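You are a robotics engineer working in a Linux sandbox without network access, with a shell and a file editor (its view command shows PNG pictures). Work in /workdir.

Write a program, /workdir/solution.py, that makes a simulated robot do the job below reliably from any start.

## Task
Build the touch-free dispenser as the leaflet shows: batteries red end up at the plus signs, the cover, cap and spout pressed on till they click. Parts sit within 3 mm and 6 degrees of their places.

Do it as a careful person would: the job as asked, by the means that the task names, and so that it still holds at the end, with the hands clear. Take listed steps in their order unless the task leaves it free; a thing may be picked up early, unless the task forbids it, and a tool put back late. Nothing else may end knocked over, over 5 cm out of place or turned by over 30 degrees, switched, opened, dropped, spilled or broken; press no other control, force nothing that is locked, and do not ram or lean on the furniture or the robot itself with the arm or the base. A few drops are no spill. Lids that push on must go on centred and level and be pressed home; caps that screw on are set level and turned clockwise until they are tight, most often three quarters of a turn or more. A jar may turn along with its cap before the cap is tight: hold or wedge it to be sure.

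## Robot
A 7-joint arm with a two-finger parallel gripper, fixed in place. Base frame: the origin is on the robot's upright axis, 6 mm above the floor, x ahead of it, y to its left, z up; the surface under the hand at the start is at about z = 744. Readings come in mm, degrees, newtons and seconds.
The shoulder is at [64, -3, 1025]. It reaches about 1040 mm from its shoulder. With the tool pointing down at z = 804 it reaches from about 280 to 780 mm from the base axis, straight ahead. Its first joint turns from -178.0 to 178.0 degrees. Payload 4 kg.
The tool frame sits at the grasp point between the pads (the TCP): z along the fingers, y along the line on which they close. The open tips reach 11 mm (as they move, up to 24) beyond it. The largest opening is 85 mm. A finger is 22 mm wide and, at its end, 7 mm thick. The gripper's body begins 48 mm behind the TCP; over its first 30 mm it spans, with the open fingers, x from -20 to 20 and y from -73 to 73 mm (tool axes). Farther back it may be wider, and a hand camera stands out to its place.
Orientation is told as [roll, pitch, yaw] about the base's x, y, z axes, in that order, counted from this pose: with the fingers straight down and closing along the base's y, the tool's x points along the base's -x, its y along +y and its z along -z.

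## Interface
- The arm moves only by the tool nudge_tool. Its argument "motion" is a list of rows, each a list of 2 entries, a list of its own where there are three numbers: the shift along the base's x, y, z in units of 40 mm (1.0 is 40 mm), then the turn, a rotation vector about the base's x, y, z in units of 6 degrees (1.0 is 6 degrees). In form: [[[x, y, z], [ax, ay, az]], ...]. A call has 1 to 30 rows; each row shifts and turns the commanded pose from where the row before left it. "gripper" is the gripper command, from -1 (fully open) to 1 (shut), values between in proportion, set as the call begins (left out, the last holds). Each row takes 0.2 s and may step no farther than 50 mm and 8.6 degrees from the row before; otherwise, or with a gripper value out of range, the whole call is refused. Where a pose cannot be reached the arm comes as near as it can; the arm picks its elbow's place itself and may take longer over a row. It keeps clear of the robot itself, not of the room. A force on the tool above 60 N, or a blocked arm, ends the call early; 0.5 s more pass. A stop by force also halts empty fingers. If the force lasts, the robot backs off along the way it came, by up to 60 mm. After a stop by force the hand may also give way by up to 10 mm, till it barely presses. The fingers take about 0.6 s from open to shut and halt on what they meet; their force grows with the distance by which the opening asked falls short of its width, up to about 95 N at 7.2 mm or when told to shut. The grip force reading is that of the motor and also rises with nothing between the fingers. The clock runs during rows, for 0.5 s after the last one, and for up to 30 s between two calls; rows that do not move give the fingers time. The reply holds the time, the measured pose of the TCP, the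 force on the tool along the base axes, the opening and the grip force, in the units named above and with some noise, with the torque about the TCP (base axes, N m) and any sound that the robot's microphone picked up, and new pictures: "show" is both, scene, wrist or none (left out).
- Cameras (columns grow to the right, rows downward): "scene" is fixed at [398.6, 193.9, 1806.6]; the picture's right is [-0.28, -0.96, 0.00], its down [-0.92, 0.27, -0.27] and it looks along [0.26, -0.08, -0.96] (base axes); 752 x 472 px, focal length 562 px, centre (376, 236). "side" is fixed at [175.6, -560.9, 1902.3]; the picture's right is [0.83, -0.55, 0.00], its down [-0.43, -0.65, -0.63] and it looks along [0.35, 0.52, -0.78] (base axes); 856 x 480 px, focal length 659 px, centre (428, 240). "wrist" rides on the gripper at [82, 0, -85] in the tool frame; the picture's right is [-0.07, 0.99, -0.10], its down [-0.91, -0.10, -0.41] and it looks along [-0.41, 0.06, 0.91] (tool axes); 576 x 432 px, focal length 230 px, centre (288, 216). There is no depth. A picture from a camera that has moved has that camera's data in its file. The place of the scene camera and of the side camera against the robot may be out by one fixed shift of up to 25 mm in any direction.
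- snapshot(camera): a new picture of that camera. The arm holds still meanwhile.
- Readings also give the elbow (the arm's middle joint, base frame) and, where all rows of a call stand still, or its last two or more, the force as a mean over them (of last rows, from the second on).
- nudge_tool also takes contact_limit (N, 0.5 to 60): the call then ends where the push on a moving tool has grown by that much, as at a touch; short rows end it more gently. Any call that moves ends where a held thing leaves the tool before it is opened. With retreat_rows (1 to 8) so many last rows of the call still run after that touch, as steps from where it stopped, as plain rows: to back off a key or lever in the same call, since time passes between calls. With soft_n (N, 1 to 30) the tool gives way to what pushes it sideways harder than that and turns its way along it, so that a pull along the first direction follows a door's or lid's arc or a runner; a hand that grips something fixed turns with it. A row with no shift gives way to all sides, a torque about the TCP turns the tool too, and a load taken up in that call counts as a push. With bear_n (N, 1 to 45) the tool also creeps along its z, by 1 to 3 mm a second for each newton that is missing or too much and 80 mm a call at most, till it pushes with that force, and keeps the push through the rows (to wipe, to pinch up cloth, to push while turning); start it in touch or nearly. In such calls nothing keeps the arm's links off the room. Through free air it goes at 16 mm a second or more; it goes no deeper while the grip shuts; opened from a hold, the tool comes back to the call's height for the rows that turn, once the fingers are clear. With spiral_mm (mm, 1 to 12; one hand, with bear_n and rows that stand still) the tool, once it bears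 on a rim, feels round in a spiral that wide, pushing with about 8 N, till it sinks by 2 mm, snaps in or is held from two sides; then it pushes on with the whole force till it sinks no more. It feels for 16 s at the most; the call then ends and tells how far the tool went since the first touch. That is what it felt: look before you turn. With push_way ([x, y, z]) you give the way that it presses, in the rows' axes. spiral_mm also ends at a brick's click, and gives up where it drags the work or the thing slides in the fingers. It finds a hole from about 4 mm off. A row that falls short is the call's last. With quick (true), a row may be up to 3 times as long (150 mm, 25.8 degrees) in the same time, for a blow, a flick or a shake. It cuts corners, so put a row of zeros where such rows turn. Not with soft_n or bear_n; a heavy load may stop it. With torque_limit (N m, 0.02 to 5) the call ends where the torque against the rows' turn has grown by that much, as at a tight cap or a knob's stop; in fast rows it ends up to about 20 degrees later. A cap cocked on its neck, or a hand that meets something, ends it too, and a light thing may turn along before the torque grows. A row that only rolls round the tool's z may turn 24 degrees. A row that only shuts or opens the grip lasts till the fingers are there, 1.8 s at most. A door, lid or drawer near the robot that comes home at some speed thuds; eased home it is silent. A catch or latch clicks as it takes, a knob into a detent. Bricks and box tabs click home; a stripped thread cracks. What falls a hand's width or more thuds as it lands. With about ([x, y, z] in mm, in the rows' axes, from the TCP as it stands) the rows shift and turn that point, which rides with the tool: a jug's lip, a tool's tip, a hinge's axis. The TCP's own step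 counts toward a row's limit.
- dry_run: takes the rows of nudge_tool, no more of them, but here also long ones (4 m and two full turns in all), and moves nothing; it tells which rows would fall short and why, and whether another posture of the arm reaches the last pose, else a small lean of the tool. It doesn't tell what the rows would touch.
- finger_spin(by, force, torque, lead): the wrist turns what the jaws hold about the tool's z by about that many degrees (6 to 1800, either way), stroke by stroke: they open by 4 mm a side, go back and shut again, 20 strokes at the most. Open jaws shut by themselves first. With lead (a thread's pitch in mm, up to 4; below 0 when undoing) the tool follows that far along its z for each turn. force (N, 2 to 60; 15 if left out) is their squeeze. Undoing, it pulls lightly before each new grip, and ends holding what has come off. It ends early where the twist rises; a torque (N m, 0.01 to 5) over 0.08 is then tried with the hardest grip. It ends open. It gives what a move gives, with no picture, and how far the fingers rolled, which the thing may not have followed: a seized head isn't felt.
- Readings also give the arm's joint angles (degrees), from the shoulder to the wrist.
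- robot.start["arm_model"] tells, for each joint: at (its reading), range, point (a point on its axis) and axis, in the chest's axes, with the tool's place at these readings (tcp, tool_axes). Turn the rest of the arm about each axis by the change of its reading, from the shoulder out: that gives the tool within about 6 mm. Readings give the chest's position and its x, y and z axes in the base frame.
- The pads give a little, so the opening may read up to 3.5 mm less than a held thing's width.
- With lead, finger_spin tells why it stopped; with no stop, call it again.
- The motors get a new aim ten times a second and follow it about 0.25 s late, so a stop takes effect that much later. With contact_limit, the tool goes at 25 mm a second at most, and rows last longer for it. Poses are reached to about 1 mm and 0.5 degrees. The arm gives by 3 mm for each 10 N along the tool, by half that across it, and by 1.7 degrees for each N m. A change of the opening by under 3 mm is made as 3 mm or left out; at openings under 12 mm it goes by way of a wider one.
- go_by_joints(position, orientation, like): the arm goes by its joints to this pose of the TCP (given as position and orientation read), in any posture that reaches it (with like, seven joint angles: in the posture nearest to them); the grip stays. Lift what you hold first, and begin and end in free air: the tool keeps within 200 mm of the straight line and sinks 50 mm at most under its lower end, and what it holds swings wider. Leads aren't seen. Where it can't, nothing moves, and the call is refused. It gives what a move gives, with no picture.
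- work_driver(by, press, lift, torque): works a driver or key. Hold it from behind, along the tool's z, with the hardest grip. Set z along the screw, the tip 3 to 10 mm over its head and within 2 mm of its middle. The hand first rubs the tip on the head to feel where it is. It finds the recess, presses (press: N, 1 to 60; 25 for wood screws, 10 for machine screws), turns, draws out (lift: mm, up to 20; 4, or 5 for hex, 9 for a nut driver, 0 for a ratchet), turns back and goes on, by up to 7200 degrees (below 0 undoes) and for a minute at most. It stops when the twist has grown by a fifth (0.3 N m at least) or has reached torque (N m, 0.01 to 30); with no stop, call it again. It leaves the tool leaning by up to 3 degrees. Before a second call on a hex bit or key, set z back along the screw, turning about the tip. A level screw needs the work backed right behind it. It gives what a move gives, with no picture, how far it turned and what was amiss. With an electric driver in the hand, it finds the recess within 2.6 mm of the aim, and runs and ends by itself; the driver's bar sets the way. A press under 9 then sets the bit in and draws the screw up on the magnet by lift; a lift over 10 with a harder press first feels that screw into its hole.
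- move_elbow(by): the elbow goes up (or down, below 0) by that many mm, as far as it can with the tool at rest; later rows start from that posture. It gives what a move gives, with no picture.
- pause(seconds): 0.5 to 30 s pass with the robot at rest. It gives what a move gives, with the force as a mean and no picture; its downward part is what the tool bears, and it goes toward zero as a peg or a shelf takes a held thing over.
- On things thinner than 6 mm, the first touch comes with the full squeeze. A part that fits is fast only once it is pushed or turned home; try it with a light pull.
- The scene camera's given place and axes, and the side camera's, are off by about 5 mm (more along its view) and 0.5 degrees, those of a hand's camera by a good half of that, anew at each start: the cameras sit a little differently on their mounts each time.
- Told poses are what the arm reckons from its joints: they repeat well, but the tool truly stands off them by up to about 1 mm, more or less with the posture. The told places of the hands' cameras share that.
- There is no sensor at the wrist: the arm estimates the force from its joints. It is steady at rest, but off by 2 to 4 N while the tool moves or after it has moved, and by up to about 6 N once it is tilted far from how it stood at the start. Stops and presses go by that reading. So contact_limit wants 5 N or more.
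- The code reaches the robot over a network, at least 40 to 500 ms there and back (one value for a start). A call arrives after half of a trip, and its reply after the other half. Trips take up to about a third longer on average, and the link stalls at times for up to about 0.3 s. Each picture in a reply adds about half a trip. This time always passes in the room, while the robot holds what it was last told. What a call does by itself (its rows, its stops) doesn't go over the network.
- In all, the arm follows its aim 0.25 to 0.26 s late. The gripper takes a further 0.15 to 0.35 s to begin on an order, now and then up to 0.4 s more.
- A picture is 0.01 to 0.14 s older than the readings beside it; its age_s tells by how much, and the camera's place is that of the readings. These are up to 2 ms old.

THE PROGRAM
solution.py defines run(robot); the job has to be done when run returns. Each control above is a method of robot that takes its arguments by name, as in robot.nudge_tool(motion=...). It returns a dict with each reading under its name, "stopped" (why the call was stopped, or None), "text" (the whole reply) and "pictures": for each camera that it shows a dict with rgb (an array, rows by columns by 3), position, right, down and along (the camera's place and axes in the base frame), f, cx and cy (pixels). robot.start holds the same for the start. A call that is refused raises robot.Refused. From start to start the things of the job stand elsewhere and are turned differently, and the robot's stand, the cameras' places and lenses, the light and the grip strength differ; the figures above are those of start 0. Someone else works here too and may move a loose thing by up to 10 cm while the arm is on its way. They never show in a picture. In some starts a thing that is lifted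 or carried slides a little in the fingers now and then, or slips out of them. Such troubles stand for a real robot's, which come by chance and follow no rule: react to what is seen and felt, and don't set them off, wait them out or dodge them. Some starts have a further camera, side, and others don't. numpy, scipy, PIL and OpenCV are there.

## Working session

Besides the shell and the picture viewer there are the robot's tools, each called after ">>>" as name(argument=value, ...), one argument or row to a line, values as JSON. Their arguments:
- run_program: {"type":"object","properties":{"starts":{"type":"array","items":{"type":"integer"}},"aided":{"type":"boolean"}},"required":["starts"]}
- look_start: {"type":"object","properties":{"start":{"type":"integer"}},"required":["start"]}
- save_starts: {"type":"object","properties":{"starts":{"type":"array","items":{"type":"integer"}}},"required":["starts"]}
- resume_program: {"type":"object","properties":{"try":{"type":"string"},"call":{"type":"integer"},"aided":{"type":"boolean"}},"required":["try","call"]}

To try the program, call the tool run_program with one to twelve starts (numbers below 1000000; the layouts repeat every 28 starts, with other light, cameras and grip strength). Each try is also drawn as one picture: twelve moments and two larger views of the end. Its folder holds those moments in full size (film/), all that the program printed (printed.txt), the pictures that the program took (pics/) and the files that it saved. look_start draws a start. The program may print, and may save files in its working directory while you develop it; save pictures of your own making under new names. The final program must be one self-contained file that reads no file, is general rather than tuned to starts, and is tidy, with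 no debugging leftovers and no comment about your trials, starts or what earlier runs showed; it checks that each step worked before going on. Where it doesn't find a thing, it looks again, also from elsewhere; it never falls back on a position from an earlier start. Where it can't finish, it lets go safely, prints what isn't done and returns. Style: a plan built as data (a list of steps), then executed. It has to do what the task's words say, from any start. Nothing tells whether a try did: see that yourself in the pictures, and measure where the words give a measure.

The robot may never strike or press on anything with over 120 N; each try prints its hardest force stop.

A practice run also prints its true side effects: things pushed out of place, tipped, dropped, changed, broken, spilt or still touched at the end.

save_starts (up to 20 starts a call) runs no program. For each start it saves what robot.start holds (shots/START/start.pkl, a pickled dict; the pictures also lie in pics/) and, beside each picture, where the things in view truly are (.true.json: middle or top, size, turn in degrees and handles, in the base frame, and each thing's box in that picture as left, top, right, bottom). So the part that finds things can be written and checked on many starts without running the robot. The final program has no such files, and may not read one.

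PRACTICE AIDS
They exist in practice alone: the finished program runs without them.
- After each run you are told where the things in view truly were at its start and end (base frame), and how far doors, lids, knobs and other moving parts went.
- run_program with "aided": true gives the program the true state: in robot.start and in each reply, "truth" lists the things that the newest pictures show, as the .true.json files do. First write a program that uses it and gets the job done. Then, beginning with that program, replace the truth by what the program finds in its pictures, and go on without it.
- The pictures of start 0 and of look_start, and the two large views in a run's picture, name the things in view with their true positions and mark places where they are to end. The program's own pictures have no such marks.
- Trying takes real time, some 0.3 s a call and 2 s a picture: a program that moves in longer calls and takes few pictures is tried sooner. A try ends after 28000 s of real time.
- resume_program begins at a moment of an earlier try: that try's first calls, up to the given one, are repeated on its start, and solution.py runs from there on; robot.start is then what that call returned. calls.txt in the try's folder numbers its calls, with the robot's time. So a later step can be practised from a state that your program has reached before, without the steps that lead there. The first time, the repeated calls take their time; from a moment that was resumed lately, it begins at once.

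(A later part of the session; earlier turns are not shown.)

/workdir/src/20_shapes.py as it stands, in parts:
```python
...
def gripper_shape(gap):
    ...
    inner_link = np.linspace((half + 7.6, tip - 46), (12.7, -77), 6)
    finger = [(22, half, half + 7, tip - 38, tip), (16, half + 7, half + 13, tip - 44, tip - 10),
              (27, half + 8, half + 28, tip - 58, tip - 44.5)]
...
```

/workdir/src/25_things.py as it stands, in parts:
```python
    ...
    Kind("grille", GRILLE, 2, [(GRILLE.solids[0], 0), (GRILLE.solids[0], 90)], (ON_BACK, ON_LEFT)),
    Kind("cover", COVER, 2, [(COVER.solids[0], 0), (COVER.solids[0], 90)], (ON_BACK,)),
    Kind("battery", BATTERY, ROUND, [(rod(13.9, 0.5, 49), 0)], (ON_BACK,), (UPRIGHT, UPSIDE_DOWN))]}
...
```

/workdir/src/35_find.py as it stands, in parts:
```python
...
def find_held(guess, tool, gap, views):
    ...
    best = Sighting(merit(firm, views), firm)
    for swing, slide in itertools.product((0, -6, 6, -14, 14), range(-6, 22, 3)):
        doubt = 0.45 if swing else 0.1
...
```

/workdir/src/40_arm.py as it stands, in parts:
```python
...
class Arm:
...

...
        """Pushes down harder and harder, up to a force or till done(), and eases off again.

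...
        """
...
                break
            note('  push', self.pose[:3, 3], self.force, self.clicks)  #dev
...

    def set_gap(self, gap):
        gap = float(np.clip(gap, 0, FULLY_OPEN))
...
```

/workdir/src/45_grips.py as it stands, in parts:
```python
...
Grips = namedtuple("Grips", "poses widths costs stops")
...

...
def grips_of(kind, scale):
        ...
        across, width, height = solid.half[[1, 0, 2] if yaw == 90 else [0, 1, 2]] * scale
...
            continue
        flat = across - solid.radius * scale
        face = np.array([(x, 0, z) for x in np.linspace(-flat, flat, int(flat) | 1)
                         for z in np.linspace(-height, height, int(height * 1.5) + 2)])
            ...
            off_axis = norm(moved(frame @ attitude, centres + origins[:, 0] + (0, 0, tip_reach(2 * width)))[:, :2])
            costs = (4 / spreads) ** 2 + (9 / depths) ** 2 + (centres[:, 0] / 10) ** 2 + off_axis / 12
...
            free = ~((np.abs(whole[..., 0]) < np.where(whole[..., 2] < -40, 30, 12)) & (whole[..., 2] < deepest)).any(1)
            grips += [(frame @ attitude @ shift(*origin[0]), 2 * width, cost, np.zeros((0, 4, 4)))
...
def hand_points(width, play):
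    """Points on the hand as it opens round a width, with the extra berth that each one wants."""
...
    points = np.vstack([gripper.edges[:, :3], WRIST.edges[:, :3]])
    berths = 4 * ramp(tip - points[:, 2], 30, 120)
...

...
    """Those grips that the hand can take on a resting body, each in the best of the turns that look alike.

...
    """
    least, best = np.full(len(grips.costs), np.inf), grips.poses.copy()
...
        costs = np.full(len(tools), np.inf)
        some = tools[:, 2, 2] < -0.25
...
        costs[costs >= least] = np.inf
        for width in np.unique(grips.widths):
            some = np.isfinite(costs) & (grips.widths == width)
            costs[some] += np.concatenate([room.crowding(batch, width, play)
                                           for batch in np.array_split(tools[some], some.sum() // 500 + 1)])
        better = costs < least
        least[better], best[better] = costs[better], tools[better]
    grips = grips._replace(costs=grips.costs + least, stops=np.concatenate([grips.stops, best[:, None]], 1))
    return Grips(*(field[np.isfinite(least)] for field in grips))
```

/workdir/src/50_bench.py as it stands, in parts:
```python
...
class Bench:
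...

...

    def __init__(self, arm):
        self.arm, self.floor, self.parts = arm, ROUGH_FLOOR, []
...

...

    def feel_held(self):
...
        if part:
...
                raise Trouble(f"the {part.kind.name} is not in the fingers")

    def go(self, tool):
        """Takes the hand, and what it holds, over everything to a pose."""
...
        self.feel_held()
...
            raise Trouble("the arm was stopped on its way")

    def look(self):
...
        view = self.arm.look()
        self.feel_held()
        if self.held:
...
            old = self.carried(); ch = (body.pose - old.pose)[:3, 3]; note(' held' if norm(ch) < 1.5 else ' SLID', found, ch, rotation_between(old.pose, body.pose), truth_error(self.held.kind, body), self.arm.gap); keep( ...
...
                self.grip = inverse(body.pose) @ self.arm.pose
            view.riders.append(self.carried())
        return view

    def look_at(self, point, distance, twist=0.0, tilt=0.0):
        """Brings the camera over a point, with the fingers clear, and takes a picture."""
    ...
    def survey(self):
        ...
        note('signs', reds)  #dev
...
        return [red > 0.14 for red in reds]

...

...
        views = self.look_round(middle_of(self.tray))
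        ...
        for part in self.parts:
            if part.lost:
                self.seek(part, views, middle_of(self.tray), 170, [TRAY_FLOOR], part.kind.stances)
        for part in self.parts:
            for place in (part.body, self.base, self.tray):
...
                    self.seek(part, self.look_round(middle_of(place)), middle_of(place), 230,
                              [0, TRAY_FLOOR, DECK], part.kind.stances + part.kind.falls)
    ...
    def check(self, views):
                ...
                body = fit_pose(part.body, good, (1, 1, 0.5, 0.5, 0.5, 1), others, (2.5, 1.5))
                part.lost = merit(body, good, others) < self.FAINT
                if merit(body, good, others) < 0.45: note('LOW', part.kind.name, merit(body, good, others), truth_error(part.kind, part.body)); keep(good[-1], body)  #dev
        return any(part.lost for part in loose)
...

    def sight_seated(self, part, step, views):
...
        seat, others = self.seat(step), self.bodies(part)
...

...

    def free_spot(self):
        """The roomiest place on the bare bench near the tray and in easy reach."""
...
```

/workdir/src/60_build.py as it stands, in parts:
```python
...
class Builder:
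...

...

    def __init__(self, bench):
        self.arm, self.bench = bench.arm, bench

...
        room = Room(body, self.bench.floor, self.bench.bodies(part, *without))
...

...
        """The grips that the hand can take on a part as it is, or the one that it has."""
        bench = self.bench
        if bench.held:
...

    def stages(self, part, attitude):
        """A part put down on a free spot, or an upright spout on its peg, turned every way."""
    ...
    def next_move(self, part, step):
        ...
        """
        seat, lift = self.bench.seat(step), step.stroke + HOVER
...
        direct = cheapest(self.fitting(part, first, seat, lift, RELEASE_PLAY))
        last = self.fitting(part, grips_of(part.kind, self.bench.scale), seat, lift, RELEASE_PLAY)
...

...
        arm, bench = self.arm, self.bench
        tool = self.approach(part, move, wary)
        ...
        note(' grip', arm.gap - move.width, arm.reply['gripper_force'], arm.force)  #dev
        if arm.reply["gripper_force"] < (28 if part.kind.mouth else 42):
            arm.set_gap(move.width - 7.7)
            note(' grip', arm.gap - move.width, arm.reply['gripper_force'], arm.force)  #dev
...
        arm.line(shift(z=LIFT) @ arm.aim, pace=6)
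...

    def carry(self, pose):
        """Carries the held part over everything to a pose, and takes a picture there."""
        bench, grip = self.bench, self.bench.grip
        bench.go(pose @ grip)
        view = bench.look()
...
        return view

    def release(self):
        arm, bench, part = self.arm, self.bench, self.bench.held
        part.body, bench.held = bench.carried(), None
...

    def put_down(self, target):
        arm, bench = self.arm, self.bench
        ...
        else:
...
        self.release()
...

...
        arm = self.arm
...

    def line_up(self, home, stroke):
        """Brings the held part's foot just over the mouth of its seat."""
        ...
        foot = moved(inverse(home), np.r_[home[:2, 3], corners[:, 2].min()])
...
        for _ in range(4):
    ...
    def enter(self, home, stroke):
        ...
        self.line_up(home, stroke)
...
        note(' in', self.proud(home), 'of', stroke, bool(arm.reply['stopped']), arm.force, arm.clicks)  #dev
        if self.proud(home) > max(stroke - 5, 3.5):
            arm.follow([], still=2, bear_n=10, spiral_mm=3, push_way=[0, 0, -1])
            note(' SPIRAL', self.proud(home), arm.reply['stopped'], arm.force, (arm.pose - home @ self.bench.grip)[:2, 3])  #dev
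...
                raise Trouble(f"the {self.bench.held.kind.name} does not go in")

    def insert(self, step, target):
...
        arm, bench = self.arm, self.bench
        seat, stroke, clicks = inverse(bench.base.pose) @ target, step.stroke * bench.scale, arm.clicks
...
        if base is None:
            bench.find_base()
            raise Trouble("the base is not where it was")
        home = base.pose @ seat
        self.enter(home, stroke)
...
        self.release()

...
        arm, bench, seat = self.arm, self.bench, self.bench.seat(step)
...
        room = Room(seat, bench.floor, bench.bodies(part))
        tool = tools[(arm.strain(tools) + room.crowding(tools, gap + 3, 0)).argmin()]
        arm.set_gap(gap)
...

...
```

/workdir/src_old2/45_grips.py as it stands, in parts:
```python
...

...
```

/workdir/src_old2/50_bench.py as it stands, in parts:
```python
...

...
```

View /workdir/v/kv.png

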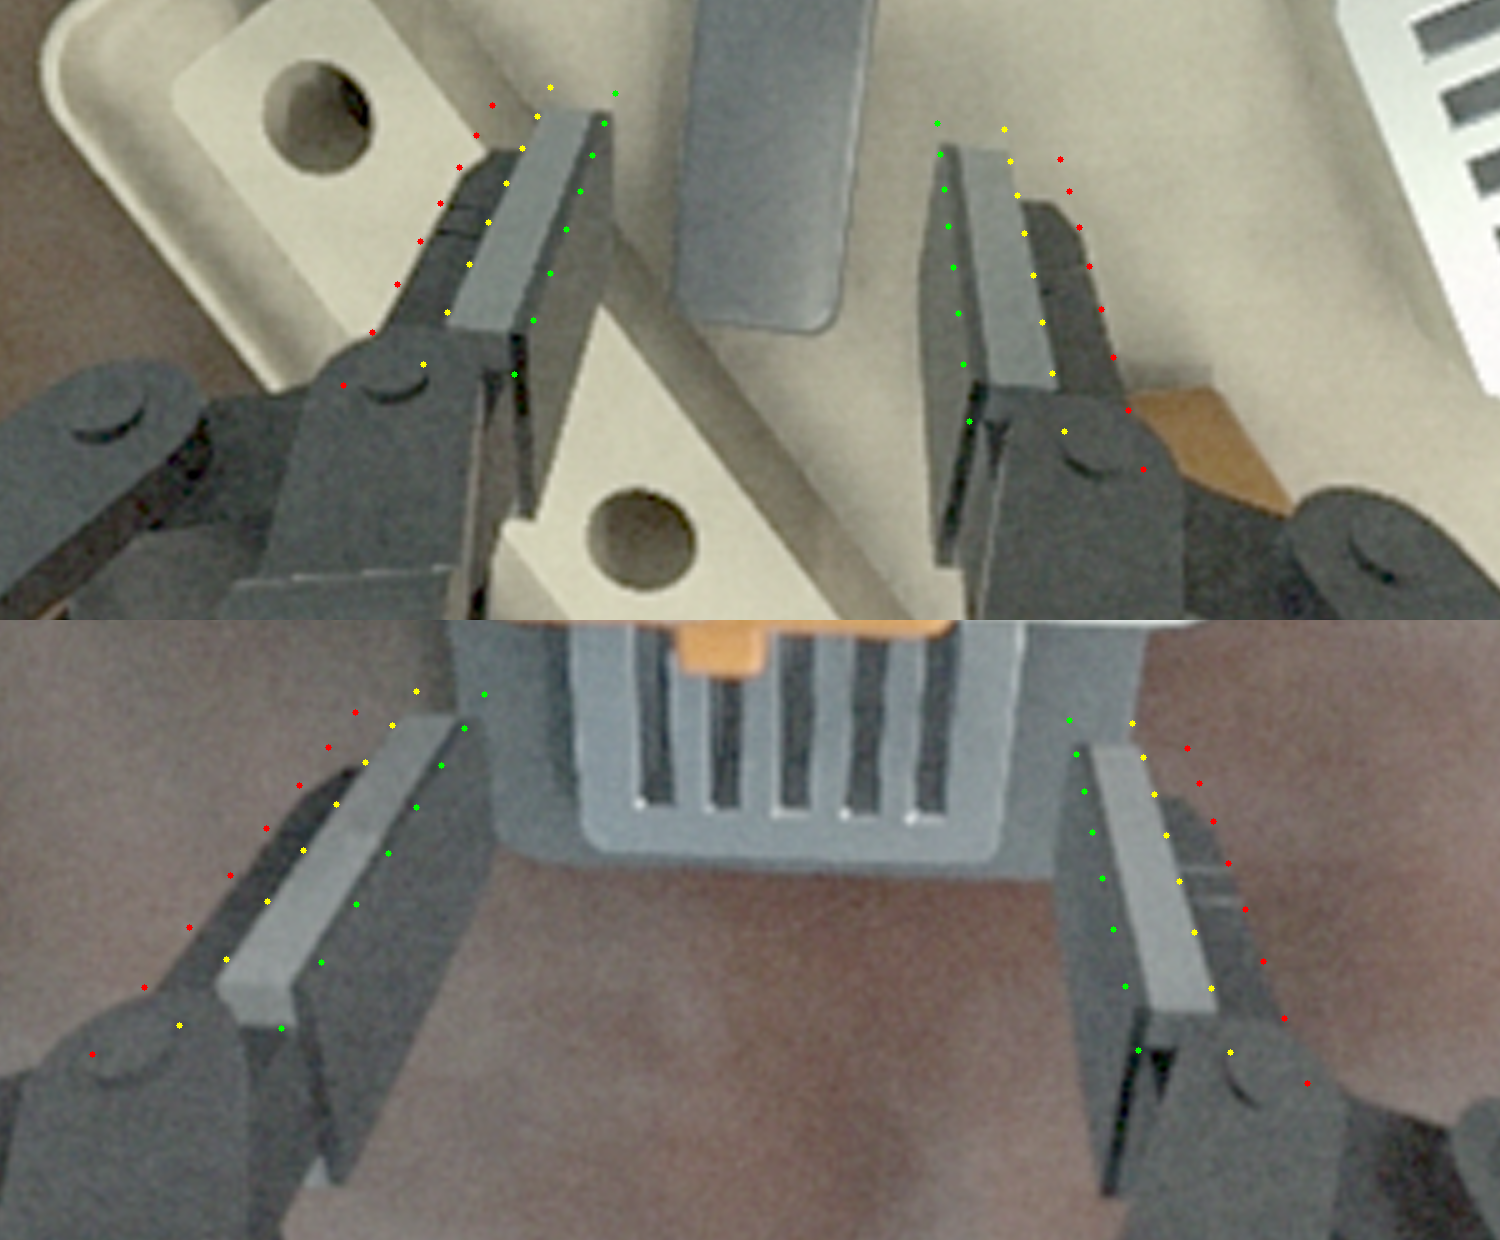

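```bash
cd /workdir && export OMP_NUM_THREADS=1 PYTHONPATH=$PYTHONPATH:dev; cp -r src src_old2; python - <<'E'
from ed import *
sub('20','(16, half + 7, half + 13.5, tip - 44, tip - 6)','(16, half + 7, half + 13, tip - 44, tip - 10)')
sub('25','[(COVER.solids[0], 0)], (ON_BACK,))','[(COVER.solids[0], 0), (COVER.solids[0], 90)], (ON_BACK,))')
sub('35','range(0, 22, 3))','range(-6, 22, 3))')
# arm
between('40','    def bear_down','    def set_gap','''    def bear_down(self, force, done, track):
        """Pushes down harder and harder, up to a force or till done(), and eases off again.

        The arm bends sideways under the push, so the hand is steered back onto the upright through the track.
        """
        start = self.aim
        while not done() and self.force[2] < force and start[2, 3] - self.aim[2, 3] < 100:
            give = 0.2 * unit(self.force[:2]) * np.clip(norm(self.force[:2]) - 2, 0, 5)
            drift = np.clip((self.pose - track)[:2, 3], -2, 2)
            change = np.r_[give - 0.6 * drift, -3.0, 0.4 * rotation_between(self.pose, track)]
            if not self.line(nudged(self.aim, change), pace=2):
                break
            note('  push', self.pose[:3, 3], self.force, self.clicks)  #dev
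        self.line(self.pose, pace=5)

''')
# grips
sub('45','PICK_PLAY, RELEASE_PLAY, LIFT = 10.0, 7.0, 26.0','PICK_PLAY, RELEASE_PLAY, LIFT, HOVER = 10.0, 7.0, 26.0, 16.0')
sub('45','''        flat = across - solid.radius * scale
''','''        if 2 * width > FULLY_OPEN - 4.5:
            continue
        flat = across - solid.radius * scale
''')
sub('45','''+ off_axis / 12
''','''+ off_axis / 12
            costs += 3 * ramp(2 * width, 65, 80)
''')
sub('45','''    gripper, tip = gripper_shape(round(width + play)), tip_reach(round(width + play))
''','''    gap = round(min(width + play, FULLY_OPEN))
    gripper, tip = gripper_shape(gap), tip_reach(gap)
''')
between('45','def fitting(',None,'''def fitting(arm, grips, turns, slants, body, room, lift, play):
    """Those grips that the hand can take on a resting body, each in the best of the turns that look alike.

    Pads that meet the body at one of the slants tip it square as they shut.
    """
    least, best = np.full(len(grips.costs), np.inf), grips.poses.copy()
    for slant, number in itertools.product(slants, range(turns)):
        tools = body.pose @ turn(z=360 * number / turns) @ grips.poses @ about((0, 0, 16), turn(x=slant))
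        costs = np.full(len(tools), np.inf)
        some = tools[:, 2, 2] < -0.25
        costs[some] = np.maximum(arm.strain(tools[some]), arm.strain(shift(z=lift) @ tools[some])) + abs(slant)
        costs[costs >= least] = np.inf
        for width in np.unique(grips.widths):
            some = np.isfinite(costs) & (grips.widths == width)
            costs[some] += np.concatenate([room.crowding(batch, width, play)
                                           for batch in np.array_split(tools[some], some.sum() // 500 + 1)])
        better = costs < least
        least[better], best[better] = costs[better], tools[better]
    grips = grips._replace(costs=grips.costs + least, stops=np.concatenate([grips.stops, best[:, None]], 1))
    return Grips(*(field[np.isfinite(least)] for field in grips))
''')
# bench
sub('50','self.base = self.tray = self.peg = self.held = self.grip = None','self.base = self.tray = self.peg = self.held = self.grip = self.width = None')
between('50','    def go(self','    def look_at','''    def feel_held(self):
        """Makes sure that the held part, if any, still keeps the fingers apart."""
        part = self.held
        if part:
            part.body = self.carried()
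            if self.arm.gap < self.width - 3.3:
                part.lost, self.held = True, None
                raise Trouble(f"the {part.kind.name} is not in the fingers")

    def go(self, tool):
        """Takes the hand, and what it holds, over everything to a pose."""
        arrived = self.arm.travel(tool, self.ceiling() + max(self.hang(tool), self.hang(self.arm.pose)))
        self.feel_held()
        if not arrived:
            raise Trouble("the arm was stopped on its way")

    def look(self):
        """A wrist picture; it also tells how the held part, if any, sits in the fingers."""
        view = self.arm.look()
        self.feel_held()
        if self.held:
            found, body = find_held(self.carried(), self.arm.pose, self.arm.gap, [view])
            old = self.carried(); ch = (body.pose - old.pose)[:3, 3]; note(' held' if norm(ch) < 1.5 else ' SLID', found, ch, rotation_between(old.pose, body.pose), truth_error(self.held.kind, body), self.arm.gap); keep(view, body)  #dev
            if found > self.FAINT:
                self.grip = inverse(body.pose) @ self.arm.pose
            view.riders.append(self.carried())
        return view

''')
sub('50','SURE, DOUBTFUL = 0.66, 0.5','SURE, DOUBTFUL, FAINT = 0.66, 0.5, 0.33')
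sub('50','        self.search()\n','        self.search(KINDS.values())\n')
sub('50','''    def search(self):
        """Finds the tray again and the lost parts: upright on the tray, or else wherever they have got to."""''','''    def search(self, wanted):
        """Finds the tray again and the lost parts that stand on it; the wanted kinds wherever they have got to."""''')
sub('50','''                if part.lost:
                    self.seek(part, self.look_round''','''                if part.lost and part.kind in wanted:
                    self.seek(part, self.look_round''')
sub('50','merit(body, good, others) < 0.45','merit(body, good, others) < self.FAINT')
sub('50',"if merit(body, good, others) < 0.6: note","if merit(body, good, others) < 0.45: note")
between('50','    def sight_held','    def free_spot','''    def sight_seated(self, part, step, views):
        """A part as the pictures show it in its seat, where it may stand proud and askew; None if they do not."""
        seat, others = self.seat(step), self.bodies(part)
        mouth = shift(*seat.pose[:2, 3], corners_of(seat)[:, 2].min() + step.stroke)
        best = Sighting(0, None)
        for lean, proud in itertools.product(itertools.product((0, -5, 5), repeat=2), np.arange(0, step.stroke, 4)):
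            if best.merit < 0.8:
                slack = 3 if any(lean) or proud else 1
                body = fit_pose(adjusted(seat, (0, 0, proud, *lean, 0), mouth), views,
                                (0.5, 0.5, 2, slack, slack, 1), others, (4, 2.5, 1.5), mouth)
                rise = (middle_of(body) - middle_of(seat))[2]
                sighting = Sighting(merit(body, views, others) - 0.08 * (rise > 2) - 0.05 * any(lean), body)
                if rise > -2.5 and sighting.merit > best.merit:
                    best = sighting
        if best.body: keep(views[-1], best.body); note(' seated', best.merit, middle_of(best.body) - middle_of(seat), rotation_between(seat.pose, best.body.pose), truth_error(part.kind, seat))  #dev
        return best.body if best.merit > (self.DOUBTFUL if len(views) > 1 else self.SURE) else None

    def is_home(self, body, step):
        seat = self.seat(step)
        return (body is not None and norm(middle_of(body) - middle_of(seat)) < 2
                and angle_between(body.pose[:3, 2], seat.pose[:3, 2]) < 4)

''')
# builder
between('60','    FIRM, HARDEST','    def stages','''    HARDEST = 55.0

    def __init__(self, bench):
        self.arm, self.bench = bench.arm, bench

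    def fitting(self, part, grips, body, lift=LIFT, play=PICK_PLAY, slants=(0,), without=()):
        room = Room(body, self.bench.floor, self.bench.bodies(part, *without))
        return fitting(self.arm, grips, part.kind.turns, slants, body, room, lift, play)

    def grips_now(self, part, without=()):
        """The grips that the hand can take on a part as it is, or the one that it has."""
        bench = self.bench
        if bench.held:
            return Grips(*(np.array([field]) for field in (bench.grip, bench.width, 0.0, [self.arm.pose])))
        slants = (0, -4, 4, -8, 8, -12, 12) if part.kind.turns == 2 else (0,)
        return self.fitting(part, grips_of(part.kind, bench.scale), part.body, slants=slants, without=without)

''')
sub('60','''step.stroke + 12
        direct = cheapest(self.fitting(part, self.grips_now(part), seat''','''step.stroke + HOVER
        first = self.grips_now(part)
        direct = cheapest(self.fitting(part, first, seat''')
sub('60','        first = self.grips_now(part, slanted=True)\n','')
sub('60','def pick(self, part, move, wary, firmness):\n','def pick(self, part, move, wary):\n        """Grips a part, a thin-walled one more gently, and lifts it."""\n')
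sub('60','< firmness:','< (28 if part.kind.mouth else 42):')
between('60','        bench.held, bench.grip, self.held_gap','    def put_down','''        bench.held, bench.grip, bench.width = part, move.grip @ shift(*miss), move.width
        bench.feel_held()
        arm.line(shift(z=LIFT) @ arm.aim, pace=6)
        note(' lift', arm.force)  #dev
        bench.feel_held()

    def carry(self, pose):
        """Carries the held part over everything to a pose, and takes a picture there."""
        bench, grip = self.bench, self.bench.grip
        bench.go(pose @ grip)
        view = bench.look()
        if norm(rotation_between(grip, bench.grip)) > 4:
            raise Trouble(f"the {bench.held.kind.name} has swung in the fingers")
        return view

    def release(self):
        arm, bench, part = self.arm, self.bench, self.bench.held
        part.body, bench.held = bench.carried(), None
        arm.set_gap(bench.width + RELEASE_PLAY)
        arm.line(arm.within_reach(backed_off(arm.aim, part.body, bench.width, 20), spare=4))

''')
sub('60','''            arm.line(shift(z=14) @ target @ bench.grip)
            arm.sink((target @ bench.grip)[2, 3] - 2)''','''            arm.line(shift(z=12) @ target @ bench.grip)
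            self.lower(target)''')
sub('60','''    def line_up(''','''    def lower(self, home):
        """Lowers the held part till it rests on something, at a pose or before."""
        arm = self.arm
        for depth in (3.5, 9):
            if depth < 5 or self.proud(home) < -2:
                arm.sink(arm.pose[2, 3] - self.proud(home) - depth)
        self.bench.feel_held()

    def line_up(''')
sub('60','arm.line(shift(z=stroke + 2.5) @ home @ bench.grip, pace=5, still=1)','arm.line(shift(z=stroke + 3) @ home @ bench.grip, pace=5, still=1, contact_limit=arm.TOUCH)')
between('60','''        arm.sink(arm.pose[2, 3] - self.proud(home) - 3.5)
''','    def choose','''        self.lower(home)
        note(' in', self.proud(home), 'of', stroke, bool(arm.reply['stopped']), arm.force, arm.clicks)  #dev
        if self.proud(home) > max(stroke - 5, 3.5):
            arm.follow([], still=2, bear_n=10, spiral_mm=3, push_way=[0, 0, -1])
            note(' SPIRAL', self.proud(home), arm.reply['stopped'], arm.force, (arm.pose - home @ self.bench.grip)[:2, 3])  #dev
            if self.proud(home) > stroke - 4:
                arm.line(shift(z=12) @ arm.aim, pace=5)
                raise Trouble(f"the {self.bench.held.kind.name} does not go in")

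    def insert(self, step, target):
        """Takes the held part into its seat, pushes it as hard as the grip allows, and lets go of it."""
        arm, bench = self.arm, self.bench
        seat, stroke, clicks = inverse(bench.base.pose) @ target, step.stroke * bench.scale, arm.clicks
        base = bench.sight_base(self.carry(shift(z=stroke + HOVER) @ target))
        if base is None:
            bench.find_base()
            raise Trouble("the base is not where it was")
        home = base.pose @ seat
        self.enter(home, stroke)
        force, goal = min(0.85 * arm.reply["gripper_force"], self.HARDEST), -4 if step.clicks else 0.8
        arm.bear_down(force, lambda: arm.clicks > clicks or self.proud(home) < goal, home @ bench.grip)
        bench.feel_held()
        self.release()

    def press(self, part, step, body):
        """Presses a part, seen as this body, into its seat with the fingertips."""
        arm, bench, seat = self.arm, self.bench, self.bench.seat(step)
        gap, clicks = part.kind.mouth * bench.scale, arm.clicks
        crown = (0, 0, seat.shape.height * seat.scale if seat.pose[2, 2] > 0 else 0)
        top, goal = moved(body.pose, crown), moved(seat.pose, crown)
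        above = top + (0, 0, 20)
        tools = shift(*goal - above) @ np.array(
            [arm.within_reach(hand_pose(above + (0, 0, tip_reach(gap)), yaw), above) for yaw in range(0, 360, 15)])
        room = Room(seat, bench.floor, bench.bodies(part))
        tool = tools[(arm.strain(tools) + room.crowding(tools, gap + 3, 0)).argmin()]
        arm.set_gap(gap)
        bench.go(shift(*above - goal) @ tool)
        arm.sink(tool[2, 3] - 4)
        note(' PRESS', arm.pose[2, 3] - tool[2, 3], top - goal)  #dev
        arm.bear_down(self.HARDEST, lambda: arm.clicks > clicks or arm.pose[2, 3] < tool[2, 3] - 5, tool)
        arm.line(shift(z=20) @ arm.aim)

    def confirm(self, part, step, clicked):
        """Makes sure that a part is home, pressing on it if need be."""
        bench, point = self.bench, middle_of(self.bench.seat(step))
        for presses in range(3):
            body = bench.sight_seated(part, step, [bench.look()])
            if not bench.is_home(body, step):
                body = bench.sight_seated(part, step, [bench.look_at(point, 220, twist) for twist in (-80, 0, 80)])
            if bench.is_home(body, step) and (clicked or presses or not step.clicks):
                part.step = step
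                return
            if body is None:
                break
            part.body = body
            if presses < 2:
                self.press(part, step, body)
        part.lost = body is None
        raise Trouble(f"the {part.kind.name} is not in its place")

''')
sub('60','bench.search()','bench.search([step.kind])')
sub('60',', firmness=42 if step.clicks else 28','')
E
grep -n "held_gap\|feel_held\|with_slants" src/*.py; ./mk.sh; (python dev/b3.py 0 1 2 3 4 5 6 7 8 9 10 11 12 13 > v/o1.txt & python dev/b3.py 14 15 16 17 18 19 20 21 22 23 24 25 26 27 > v/o2.txt; wait); cat v/o1.txt v/o2.txt
```

```text
src/50_bench.py:59:    def feel_held(self):
src/50_bench.py:71:        self.feel_held()
src/50_bench.py:78:        self.feel_held()
src/60_build.py:123:        bench.feel_held()
src/60_build.py:126:        bench.feel_held()
src/60_build.py:163:        self.bench.feel_held()
src/60_build.py:204:        bench.feel_held()
1575 solution.py
0: 4/0 4/0 4/0 4/0 cov 3/0 pum 0/0 gri 3/6 tan 2/18 str 5/0 cap 1/0 spo 1/6 35s
1: 4/0 4/0 4/0 4/0 cov 1/0 pum 0/0 gri 1/6> 3/0 tan 2/18 str 5/0 cap 1/0 spo 1/6 38s
2: 4/0 4/0 4/0 4/0 cov 2/6 pum 0/0 gri 9/7s4 tan 1/12 str 5/0 cap 1/0 spo 1/12 33s
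3: 6/0 4/0 6/0 5/0 cov 2/0 pum 0/0 gri 3/0> 3/0 tan 1/12 str 6/0 cap 1/0 spo 2/12 31s
4: 6/0 5/0 6/6 5/6 cov 3/6 pum 0/0 gri 4/12> 3/0 tan 1/12 str 5/0 cap 1/0 spo 2/18 32s
5: 6/0 4/0 6/0 4/0 cov(pump) 0/0> 4/0 pum 1/0 gri 1/6> 3/0 tan 1/12 str 5/0 cap 1/0 spo 1/6 36s
6: 4/0 4/0 4/0 4/0 cov 2/6 pum 0/0 gri 4/0 tan 1/12 str 5/0 cap 1/6 spo 1/12 16s
7: 4/0 4/0 4/0 4/0 cov 1/6 pum 1/0 gri 7/4s4 tan 2/18 str 5/0 cap 1/0 spo 1/6 34s
8: 4/0 4/0 4/0 4/0 cov(tank) 2/12> 4/0 pum 0/0 gri 7/24 tan 0/0 str 5/0 cap 1/0 spo 4/24 54s
9: 5/0 4/0 5/0 5/0 cov 4/0 pum 0/0 gri 4/0 tan 2/12 str 5/0 cap 1/0 spo 1/6 31s
10: 4/0 4/0 4/0 4/0 cov 1/0 pum 0/0 gri 1/6> 3/6 tan 2/12 str 5/0 cap 0/0 spo 1/6 40s
11: 5/0 4/0 5/0 4/0 cov 3/0 pum 1/0 gri 7/7s4> 3/6 tan 1/12 str 7/0 cap 1/0 spo 1/6 31s
12: 5/6 4/0 4/0 4/0 cov 1/0 pum 1/0 gri 3/0 tan 2/12 str 5/0 cap 0/0 spo 1/6 34s
13: 6/0 4/0 6/0 4/0 cov 1/0 pum 1/0 gri 3/0 tan 1/6 str 5/0 cap 1/0 spo 0/0 15s
14: 6/6 6/6 8/6 6/6 cov 3/6 pum 1/0 gri 5/12 tan 3/24 str 6/0 cap 1/0 spo 1/12 32s
15: 4/0 4/0 4/0 4/0 cov 2/0 pum 0/0 gri 3/0 tan 2/12 str 5/0 cap 0/0 spo 1/6 33s
16: 4/0 4/0 4/0 4/0 cov 3/6 pum 0/0 gri 12/10s8 tan 3/18 str 6/0 cap 1/0 spo 2/12 35s
17: 4/0 4/0 4/0 4/0 cov 3/0 pum 0/0 gri 3/0 tan 2/12 str 6/0 cap 1/0 spo 0/0 30s
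18: 6/0 4/0 6/0 4/0 cov 3/6 pum 0/0 gri 5/18 tan 1/12 str 5/0 cap 1/0 spo 1/12 30s
19: 5/0 4/0 5/0 4/0 cov 2/0 pum 1/0 gri 1/0> 3/6 tan 2/18 str 7/0 cap 1/0 spo 1/6 30s
20: 4/0 4/0 4/0 4/0 cov 2/0 pum 0/0 gri 3/18> 3/0 tan 2/18 str 6/0 cap 1/0 spo 2/18 35s
21: 6/6 6/12 8/18 7/18 cov 6/24 pum 0/0 gri 5/12 tan 4/24 str 7/0 cap 1/6 spo 2/18 35s
22: 6/0 4/0 6/0 4/0 cov 3/0 pum 0/0 gri 4/12 tan 2/18 str 7/0 cap 1/6 spo 1/12 28s
23: 4/0 4/0 4/0 4/0 cov 1/0 pum 1/0 gri 5/18> 3/6 tan 4/24 str 5/0 cap 0/0 spo 2/18> 1/0 43s
24: 6/6 5/0 6/0 5/0 cov 3/0 pum 1/0 gri 3/6 tan 2/18 str 6/0 cap 1/0 spo 1/6 27s
25: 5/0 4/0 5/0 4/0 cov 1/0 pum 0/0 gri 1/6> 3/0 tan 2/18 str 5/0 cap 1/0 spo 1/6 32s
26: 6/0 4/0 6/0 4/0 cov 4/6 pum 0/0 gri 1/6> 3/0 tan 3/18 str 5/0 cap 1/0 spo 1/6 35s
27: 4/0 4/0 4/0 4/0 cov 4/12 pum 0/0 gri 3/0> 3/0 tan 2/12 str 5/0 cap 1/0 spo 2/12 20s
```

```bash
cd /workdir && export OMP_NUM_THREADS=1 PYTHONPATH=$PYTHONPATH:dev; python - <<'E'
from ed import *
sub('60','if step.clicks else 0.8','if step.clicks else 1.2')
E
./mk.sh
```

```text
1575 solution.py
```

>>> run_program(
  starts=[2,5,8,13,23,11],
  aided=true,
)

```text
start 2: the program ran to its end; ended at 892 s after 465 calls; force stops 1, the hardest at 61 N; side effects: none; picture: runs/017_start2/film.png
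truly, at the start (base frame, mm): dispenser base middle [656.0, 0.0, 776.0], turned 45.0 degrees; battery middle [566.0, 338.0, 776.0], turned 170.0 degrees; battery middle [553.0, 300.0, 776.0], turned 145.0 degrees; battery middle [584.0, 274.0, 776.0], turned -7.0 degrees; battery middle [567.0, 241.0, 776.0], turned -117.0 degrees; drip grille middle [743.0, 290.0, 760.0], turned -161.0 degrees; pump cartridge middle [645.0, 247.0, 787.0], turned 177.0 degrees; soap tank middle [707.0, 360.0, 800.0], turned -48.0 degrees; tank strainer middle [588.0, 192.0, 771.0], turned 132.0 degrees; battery cover middle [637.0, 301.0, 758.0], turned -11.0 degrees; tank cap middle [665.0, 198.0, 764.0], turned -163.0 degrees; dispenser spout middle [749.0, 226.0, 785.0], turned -75.0 degrees; dispenser parts tray middle [667.0, 285.0, 760.0], turned -75.0 degrees
truly, at the end (base frame, mm): dispenser base middle [656.0, 0.0, 776.0], turned 45.0 degrees; battery middle [614.0, 80.0, 790.0], turned -134.0 degrees; battery middle [589.0, 55.0, 790.0], turned -170.0 degrees; battery middle [577.0, 43.0, 790.0], turned -38.0 degrees; battery middle [602.0, 67.0, 790.0], turned -5.0 degrees; drip grille middle [704.0, -49.0, 762.0], turned 44.0 degrees; pump cartridge middle [665.0, -8.0, 805.0], turned 45.0 degrees; soap tank middle [629.0, 27.0, 829.0], turned -135.0 degrees; tank strainer middle [628.0, 27.0, 868.0], turned 85.0 degrees; battery cover middle [595.0, 61.0, 812.0], turned 45.0 degrees; tank cap middle [629.0, 27.0, 878.0], turned 32.0 degrees; dispenser spout middle [683.0, -27.0, 862.0], turned 44.0 degrees; dispenser parts tray middle [668.0, 285.0, 760.0], turned -74.0 degrees
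truly, parts that move: white spray button slides from 0 (shut) to 5 (open) mm: -0 at the start, -0 to -0 on the way, -0 at the end; blue spray button slides from 0 (shut) to 5 (open) mm: -0 at the start, -0 to -0 on the way, -0 at the end
battery 3: the battery is not in the fingers
grille: something is not where it was
The dispenser is built.

start 5: the program ran to its end; ended at 1799 s after 515 calls; force stops 0; side effects: none; picture: runs/017_start5/film.png
truly, at the start (base frame, mm): dispenser base middle [670.0, 39.0, 769.0], turned -17.0 degrees; battery middle [574.0, 384.0, 769.0], turned -24.0 degrees; battery middle [571.0, 351.0, 769.0], turned 125.0 degrees; battery middle [567.0, 318.0, 769.0], turned 92.0 degrees; battery middle [564.0, 285.0, 769.0], turned -105.0 degrees; drip grille middle [717.0, 285.0, 753.0], turned -108.0 degrees; pump cartridge middle [613.0, 282.0, 780.0], turned 168.0 degrees; soap tank middle [705.0, 357.0, 793.0], turned 179.0 degrees; tank strainer middle [541.0, 250.0, 764.0], turned 146.0 degrees; battery cover middle [610.0, 350.0, 752.0], turned 84.0 degrees; tank cap middle [605.0, 218.0, 758.0], turned -147.0 degrees; dispenser spout middle [702.0, 214.0, 778.0], turned -96.0 degrees; bottle cap middle [589.0, -275.0, 822.0], turned -77.0 degrees; medium travel bottle middle [589.0, -275.0, 784.0], turned -77.0 degrees; jar lid middle [583.0, -154.0, 770.0], turned -48.0 degrees; bottle cap middle [694.0, -273.0, 822.0], turned -70.0 degrees
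truly, at the end (base frame, mm): dispenser base middle [670.0, 39.0, 769.0], turned -17.0 degrees; battery middle [687.0, 123.0, 783.0], turned -41.0 degrees; battery middle [683.0, 79.0, 781.0], turned -138.0 degrees; battery middle [703.0, 118.0, 783.0], turned 136.0 degrees; battery middle [670.0, 128.0, 783.0], turned -119.0 degrees; drip grille middle [717.0, 285.0, 753.0], turned -108.0 degrees; pump cartridge middle [613.0, 282.0, 780.0], turned 168.0 degrees; soap tank middle [705.0, 357.0, 793.0], turned 179.0 degrees; tank strainer middle [541.0, 250.0, 764.0], turned 146.0 degrees; battery cover middle [610.0, 350.0, 752.0], turned 84.0 degrees; tank cap middle [605.0, 219.0, 758.0], turned -147.0 degrees; dispenser spout middle [701.0, 214.0, 778.0], turned -96.0 degrees; jar lid middle [583.0, -154.0, 770.0], turned -48.0 degrees; travel jar middle [583.0, -154.0, 757.0], turned -48.0 degrees; dispenser parts tray middle [648.0, 298.0, 754.0], turned -96.0 degrees
truly, parts that move: white spray button slides from 0 (shut) to 5 (open) mm: -0 at the start, -0 to -0 on the way, -0 at the end; blue spray button slides from 0 (shut) to 5 (open) mm: -0 at the start, -0 to -0 on the way, -0 at the end
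battery 2: the battery is not in its place
battery 4: no battery is to be found
battery 4: no battery is to be found
battery 4: no battery is to be found
battery 4: no battery is to be found
battery 4: no battery is to be found
battery 4: no battery is to be found
battery 4: no battery is to be found
battery 4: no battery is to be found
battery 4: no battery is to be found
Not done: battery 4, cover, pump, grille, tank, strainer, cap, spout

start 8: the program ran to its end; ended at 900 s after 360 calls; force stops 0; side effects: none; picture: runs/017_start8/film.png
truly, at the start (base frame, mm): dispenser base middle [44.0, -546.0, 781.0], turned 162.0 degrees; battery middle [292.0, -534.0, 781.0], turned -15.0 degrees; battery middle [271.0, -570.0, 781.0], turned -91.0 degrees; battery middle [238.0, -585.0, 781.0], turned 154.0 degrees; battery middle [206.0, -599.0, 781.0], turned -166.0 degrees; drip grille middle [279.0, -755.0, 763.0], turned -33.0 degrees; pump cartridge middle [215.0, -646.0, 793.0], turned -90.0 degrees; soap tank middle [351.0, -696.0, 806.0], turned -44.0 degrees; tank strainer middle [146.0, -631.0, 775.0], turned -120.0 degrees; battery cover middle [288.0, -633.0, 762.0], turned 44.0 degrees; tank cap middle [167.0, -690.0, 768.0], turned 86.0 degrees; dispenser spout middle [213.0, -768.0, 790.0], turned -156.0 degrees; jar lid middle [-174.0, -568.0, 779.0], turned -96.0 degrees; travel jar middle [-174.0, -568.0, 766.0], turned -96.0 degrees; bottle cap middle [-295.0, -639.0, 831.0], turned -152.0 degrees; sponge middle [-192.0, -648.0, 766.0]
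truly, at the end (base frame, mm): dispenser base middle [44.0, -546.0, 781.0], turned 162.0 degrees; battery middle [-12.0, -625.0, 796.0], turned -34.0 degrees; battery middle [23.0, -637.0, 796.0], turned -110.0 degrees; battery middle [41.0, -643.0, 796.0], turned -60.0 degrees; battery middle [6.0, -631.0, 796.0], turned -49.0 degrees; drip grille middle [67.0, -477.0, 765.0], turned 161.0 degrees; pump cartridge middle [48.0, -534.0, 812.0], turned 162.0 degrees; soap tank middle [31.0, -586.0, 838.0], turned 162.0 degrees; tank strainer middle [31.0, -587.0, 879.0], turned 41.0 degrees; battery cover middle [15.0, -633.0, 819.0], turned 161.0 degrees; tank cap middle [31.0, -586.0, 890.0], turned 172.0 degrees; dispenser spout middle [59.0, -508.0, 873.0], turned 159.0 degrees; dispenser parts tray middle [263.0, -672.0, 764.0], turned -156.0 degrees
truly, parts that move: white spray button slides from 0 (shut) to 5 (open) mm: -0 at the start, -0 to -0 on the way, -0 at the end; blue spray button slides from 0 (shut) to 5 (open) mm: -0 at the start, -0 to -0 on the way, -0 at the end
tank: something is not where it was
The dispenser is built.

start 13: the program ran to its end; ended at 1525 s after 448 calls; force stops 0; side effects: none; picture: runs/017_start13/film.png
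truly, at the start (base frame, mm): dispenser base middle [593.0, 25.0, 785.0], turned -103.0 degrees; battery middle [551.0, 355.0, 786.0], turned 20.0 degrees; battery middle [578.0, 304.0, 786.0], turned 55.0 degrees; battery middle [552.0, 295.0, 786.0], turned -176.0 degrees; battery middle [519.0, 278.0, 786.0], turned -87.0 degrees; drip grille middle [672.0, 222.0, 770.0], turned -48.0 degrees; pump cartridge middle [598.0, 228.0, 797.0], turned 65.0 degrees; soap tank middle [720.0, 285.0, 809.0], turned 128.0 degrees; tank strainer middle [505.0, 208.0, 780.0], turned -144.0 degrees; battery cover middle [624.0, 316.0, 768.0], turned -79.0 degrees; tank cap middle [573.0, 187.0, 774.0], turned -55.0 degrees; dispenser spout middle [657.0, 161.0, 794.0], turned -110.0 degrees; dispenser parts tray middle [625.0, 255.0, 770.0], turned -110.0 degrees
truly, at the end (base frame, mm): dispenser base middle [593.0, 24.0, 785.0], turned -103.0 degrees; battery middle [677.0, 14.0, 799.0], turned 97.0 degrees; battery middle [670.0, -19.0, 799.0], turned 131.0 degrees; battery middle [682.0, 31.0, 799.0], turned -39.0 degrees; battery middle [674.0, -3.0, 799.0], turned 50.0 degrees; drip grille middle [672.0, 222.0, 770.0], turned -48.0 degrees; pump cartridge middle [598.0, 228.0, 797.0], turned 65.0 degrees; soap tank middle [720.0, 285.0, 809.0], turned 128.0 degrees; tank strainer middle [505.0, 208.0, 780.0], turned -144.0 degrees; battery cover middle [624.0, 316.0, 768.0], turned -79.0 degrees; tank cap middle [573.0, 187.0, 774.0], turned -55.0 degrees; dispenser spout middle [656.0, 161.0, 794.0], turned -110.0 degrees; dispenser parts tray middle [625.0, 255.0, 770.0], turned -110.0 degrees
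truly, parts that move: white spray button slides from 0 (shut) to 5 (open) mm: -0 at the start, -0 to -0 on the way, -0 at the end
battery 4: the battery is not in its place
battery 4: the battery is not in the fingers
battery 4: no battery is to be found
battery 4: no battery is to be found
battery 4: no battery is to be found
battery 4: no battery is to be found
battery 4: no battery is to be found
battery 4: no battery is to be found
battery 4: no battery is to be found
Not done: battery 4, cover, pump, grille, tank, strainer, cap, spout

start 23: the program ran to its end; ended at 733 s after 246 calls; force stops 0; side effects: none; picture: runs/017_start23/film.png
truly, at the start (base frame, mm): dispenser base middle [690.0, -203.0, 777.0], turned 70.0 degrees; battery middle [667.0, 165.0, 777.0], turned 1.0 degrees; battery middle [664.0, 131.0, 777.0], turned -124.0 degrees; battery middle [662.0, 96.0, 777.0], turned 38.0 degrees; battery middle [659.0, 61.0, 777.0], turned 20.0 degrees; drip grille middle [813.0, 53.0, 760.0], turned -58.0 degrees; pump cartridge middle [715.0, 70.0, 789.0], turned -54.0 degrees; soap tank middle [836.0, 147.0, 802.0], turned 62.0 degrees; tank strainer middle [657.0, 20.0, 772.0], turned -39.0 degrees; battery cover middle [731.0, 149.0, 759.0], turned -166.0 degrees; tank cap middle [707.0, -11.0, 765.0], turned 159.0 degrees; dispenser spout middle [807.0, -10.0, 786.0], turned -94.0 degrees; white spray button middle [747.0, 265.0, 857.0], slid to -0.0 (shut 0.0, open 5.0); spray top middle [747.0, 265.0, 800.0], turned 10.0 degrees; slim spray bottle middle [747.0, 265.0, 793.0], turned 10.0 degrees
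truly, at the end (base frame, mm): dispenser base middle [690.0, -203.0, 777.0], turned 70.0 degrees; battery middle [519.0, -64.0, 773.0], turned -19.0 degrees; battery middle [603.0, -180.0, 792.0], turned -55.0 degrees; battery middle [662.0, 96.0, 777.0], turned 38.0 degrees; battery middle [596.0, -197.0, 792.0], turned -2.0 degrees; drip grille middle [813.0, 53.0, 760.0], turned -58.0 degrees; pump cartridge middle [715.0, 70.0, 789.0], turned -54.0 degrees; soap tank middle [836.0, 147.0, 802.0], turned 62.0 degrees; tank strainer middle [657.0, 20.0, 772.0], turned -39.0 degrees; battery cover middle [731.0, 149.0, 759.0], turned -166.0 degrees; tank cap middle [707.0, -11.0, 765.0], turned 159.0 degrees; dispenser spout middle [807.0, -10.0, 786.0], turned -94.0 degrees; dispenser parts tray middle [748.0, 77.0, 761.0], turned -94.0 degrees; white spray button middle [747.0, 265.0, 857.0], slid to -0.0 (shut 0.0, open 5.0)
truly, parts that move: white spray button slides from 0 (shut) to 5 (open) mm: -0 at the start, -0 to -0 on the way, -0 at the end; blue spray button slides from 0 (shut) to 5 (open) mm: -0 at the start, -0 to -0 on the way, -0 at the end
battery 2: the battery is not in its place
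battery 2: the battery does not go in
battery 2: the battery does not go in
battery 2: the battery does not go in
battery 2: the battery does not go in
battery 2: the battery does not go in
battery 2: the battery does not go in
battery 2: the battery does not go in
battery 2: the battery does not go in
Not done: battery 2, battery 3, battery 4, cover, pump, grille, tank, strainer, cap, spout

start 11: the program ran to its end; ended at 661 s after 229 calls; force stops 0; side effects: none; picture: runs/017_start11/film.png
truly, at the start (base frame, mm): dispenser base middle [535.0, 59.0, 781.0], turned -51.0 degrees; battery middle [553.0, 427.0, 781.0], turned -174.0 degrees; battery middle [554.0, 396.0, 781.0], turned -49.0 degrees; battery middle [555.0, 364.0, 781.0], turned -23.0 degrees; battery middle [557.0, 332.0, 781.0], turned 7.0 degrees; drip grille middle [710.0, 348.0, 765.0], turned -63.0 degrees; pump cartridge middle [629.0, 322.0, 791.0], turned 75.0 degrees; soap tank middle [681.0, 407.0, 803.0], turned -143.0 degrees; tank strainer middle [543.0, 296.0, 776.0], turned -109.0 degrees; battery cover middle [593.0, 389.0, 764.0], turned 89.0 degrees; tank cap middle [614.0, 276.0, 770.0], turned 102.0 degrees; dispenser spout middle [698.0, 284.0, 789.0], turned -88.0 degrees; bottle cap middle [620.0, -257.0, 835.0], turned -28.0 degrees; jar lid middle [596.0, -134.0, 783.0], turned 47.0 degrees; travel jar middle [596.0, -134.0, 770.0], turned 47.0 degrees; medium travel bottle middle [620.0, -257.0, 797.0], turned -28.0 degrees
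truly, at the end (base frame, mm): dispenser base middle [535.0, 59.0, 781.0], turned -51.0 degrees; battery middle [594.0, 117.0, 794.0], turned 133.0 degrees; battery middle [422.0, 349.0, 777.0], turned 94.0 degrees; battery middle [555.0, 364.0, 781.0], turned -23.0 degrees; battery middle [582.0, 131.0, 794.0], turned -13.0 degrees; drip grille middle [710.0, 349.0, 765.0], turned -63.0 degrees; pump cartridge middle [628.0, 322.0, 791.0], turned 75.0 degrees; soap tank middle [681.0, 407.0, 803.0], turned -143.0 degrees; tank strainer middle [542.0, 296.0, 776.0], turned -109.0 degrees; battery cover middle [593.0, 389.0, 764.0], turned 89.0 degrees; tank cap middle [613.0, 276.0, 770.0], turned 102.0 degrees; dispenser spout middle [697.0, 284.0, 789.0], turned -88.0 degrees; dispenser parts tray middle [635.0, 356.0, 766.0], turned -88.0 degrees
truly, parts that move: white spray button slides from 0 (shut) to 5 (open) mm: -0 at the start, -0 to -0 on the way, -0 at the end; blue spray button slides from 0 (shut) to 5 (open) mm: -0 at the start, -0 to -0 on the way, -0 at the end
battery 2: the battery is not in its place
battery 2: the battery does not go in
battery 2: the battery does not go in
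battery 2: the battery does not go in
battery 2: the battery does not go in
battery 2: the battery does not go in
battery 2: the battery does not go in
battery 2: the battery does not go in
Not done: battery 2, battery 3, battery 4, cover, pump, grille, tank, strainer, cap, spout
```

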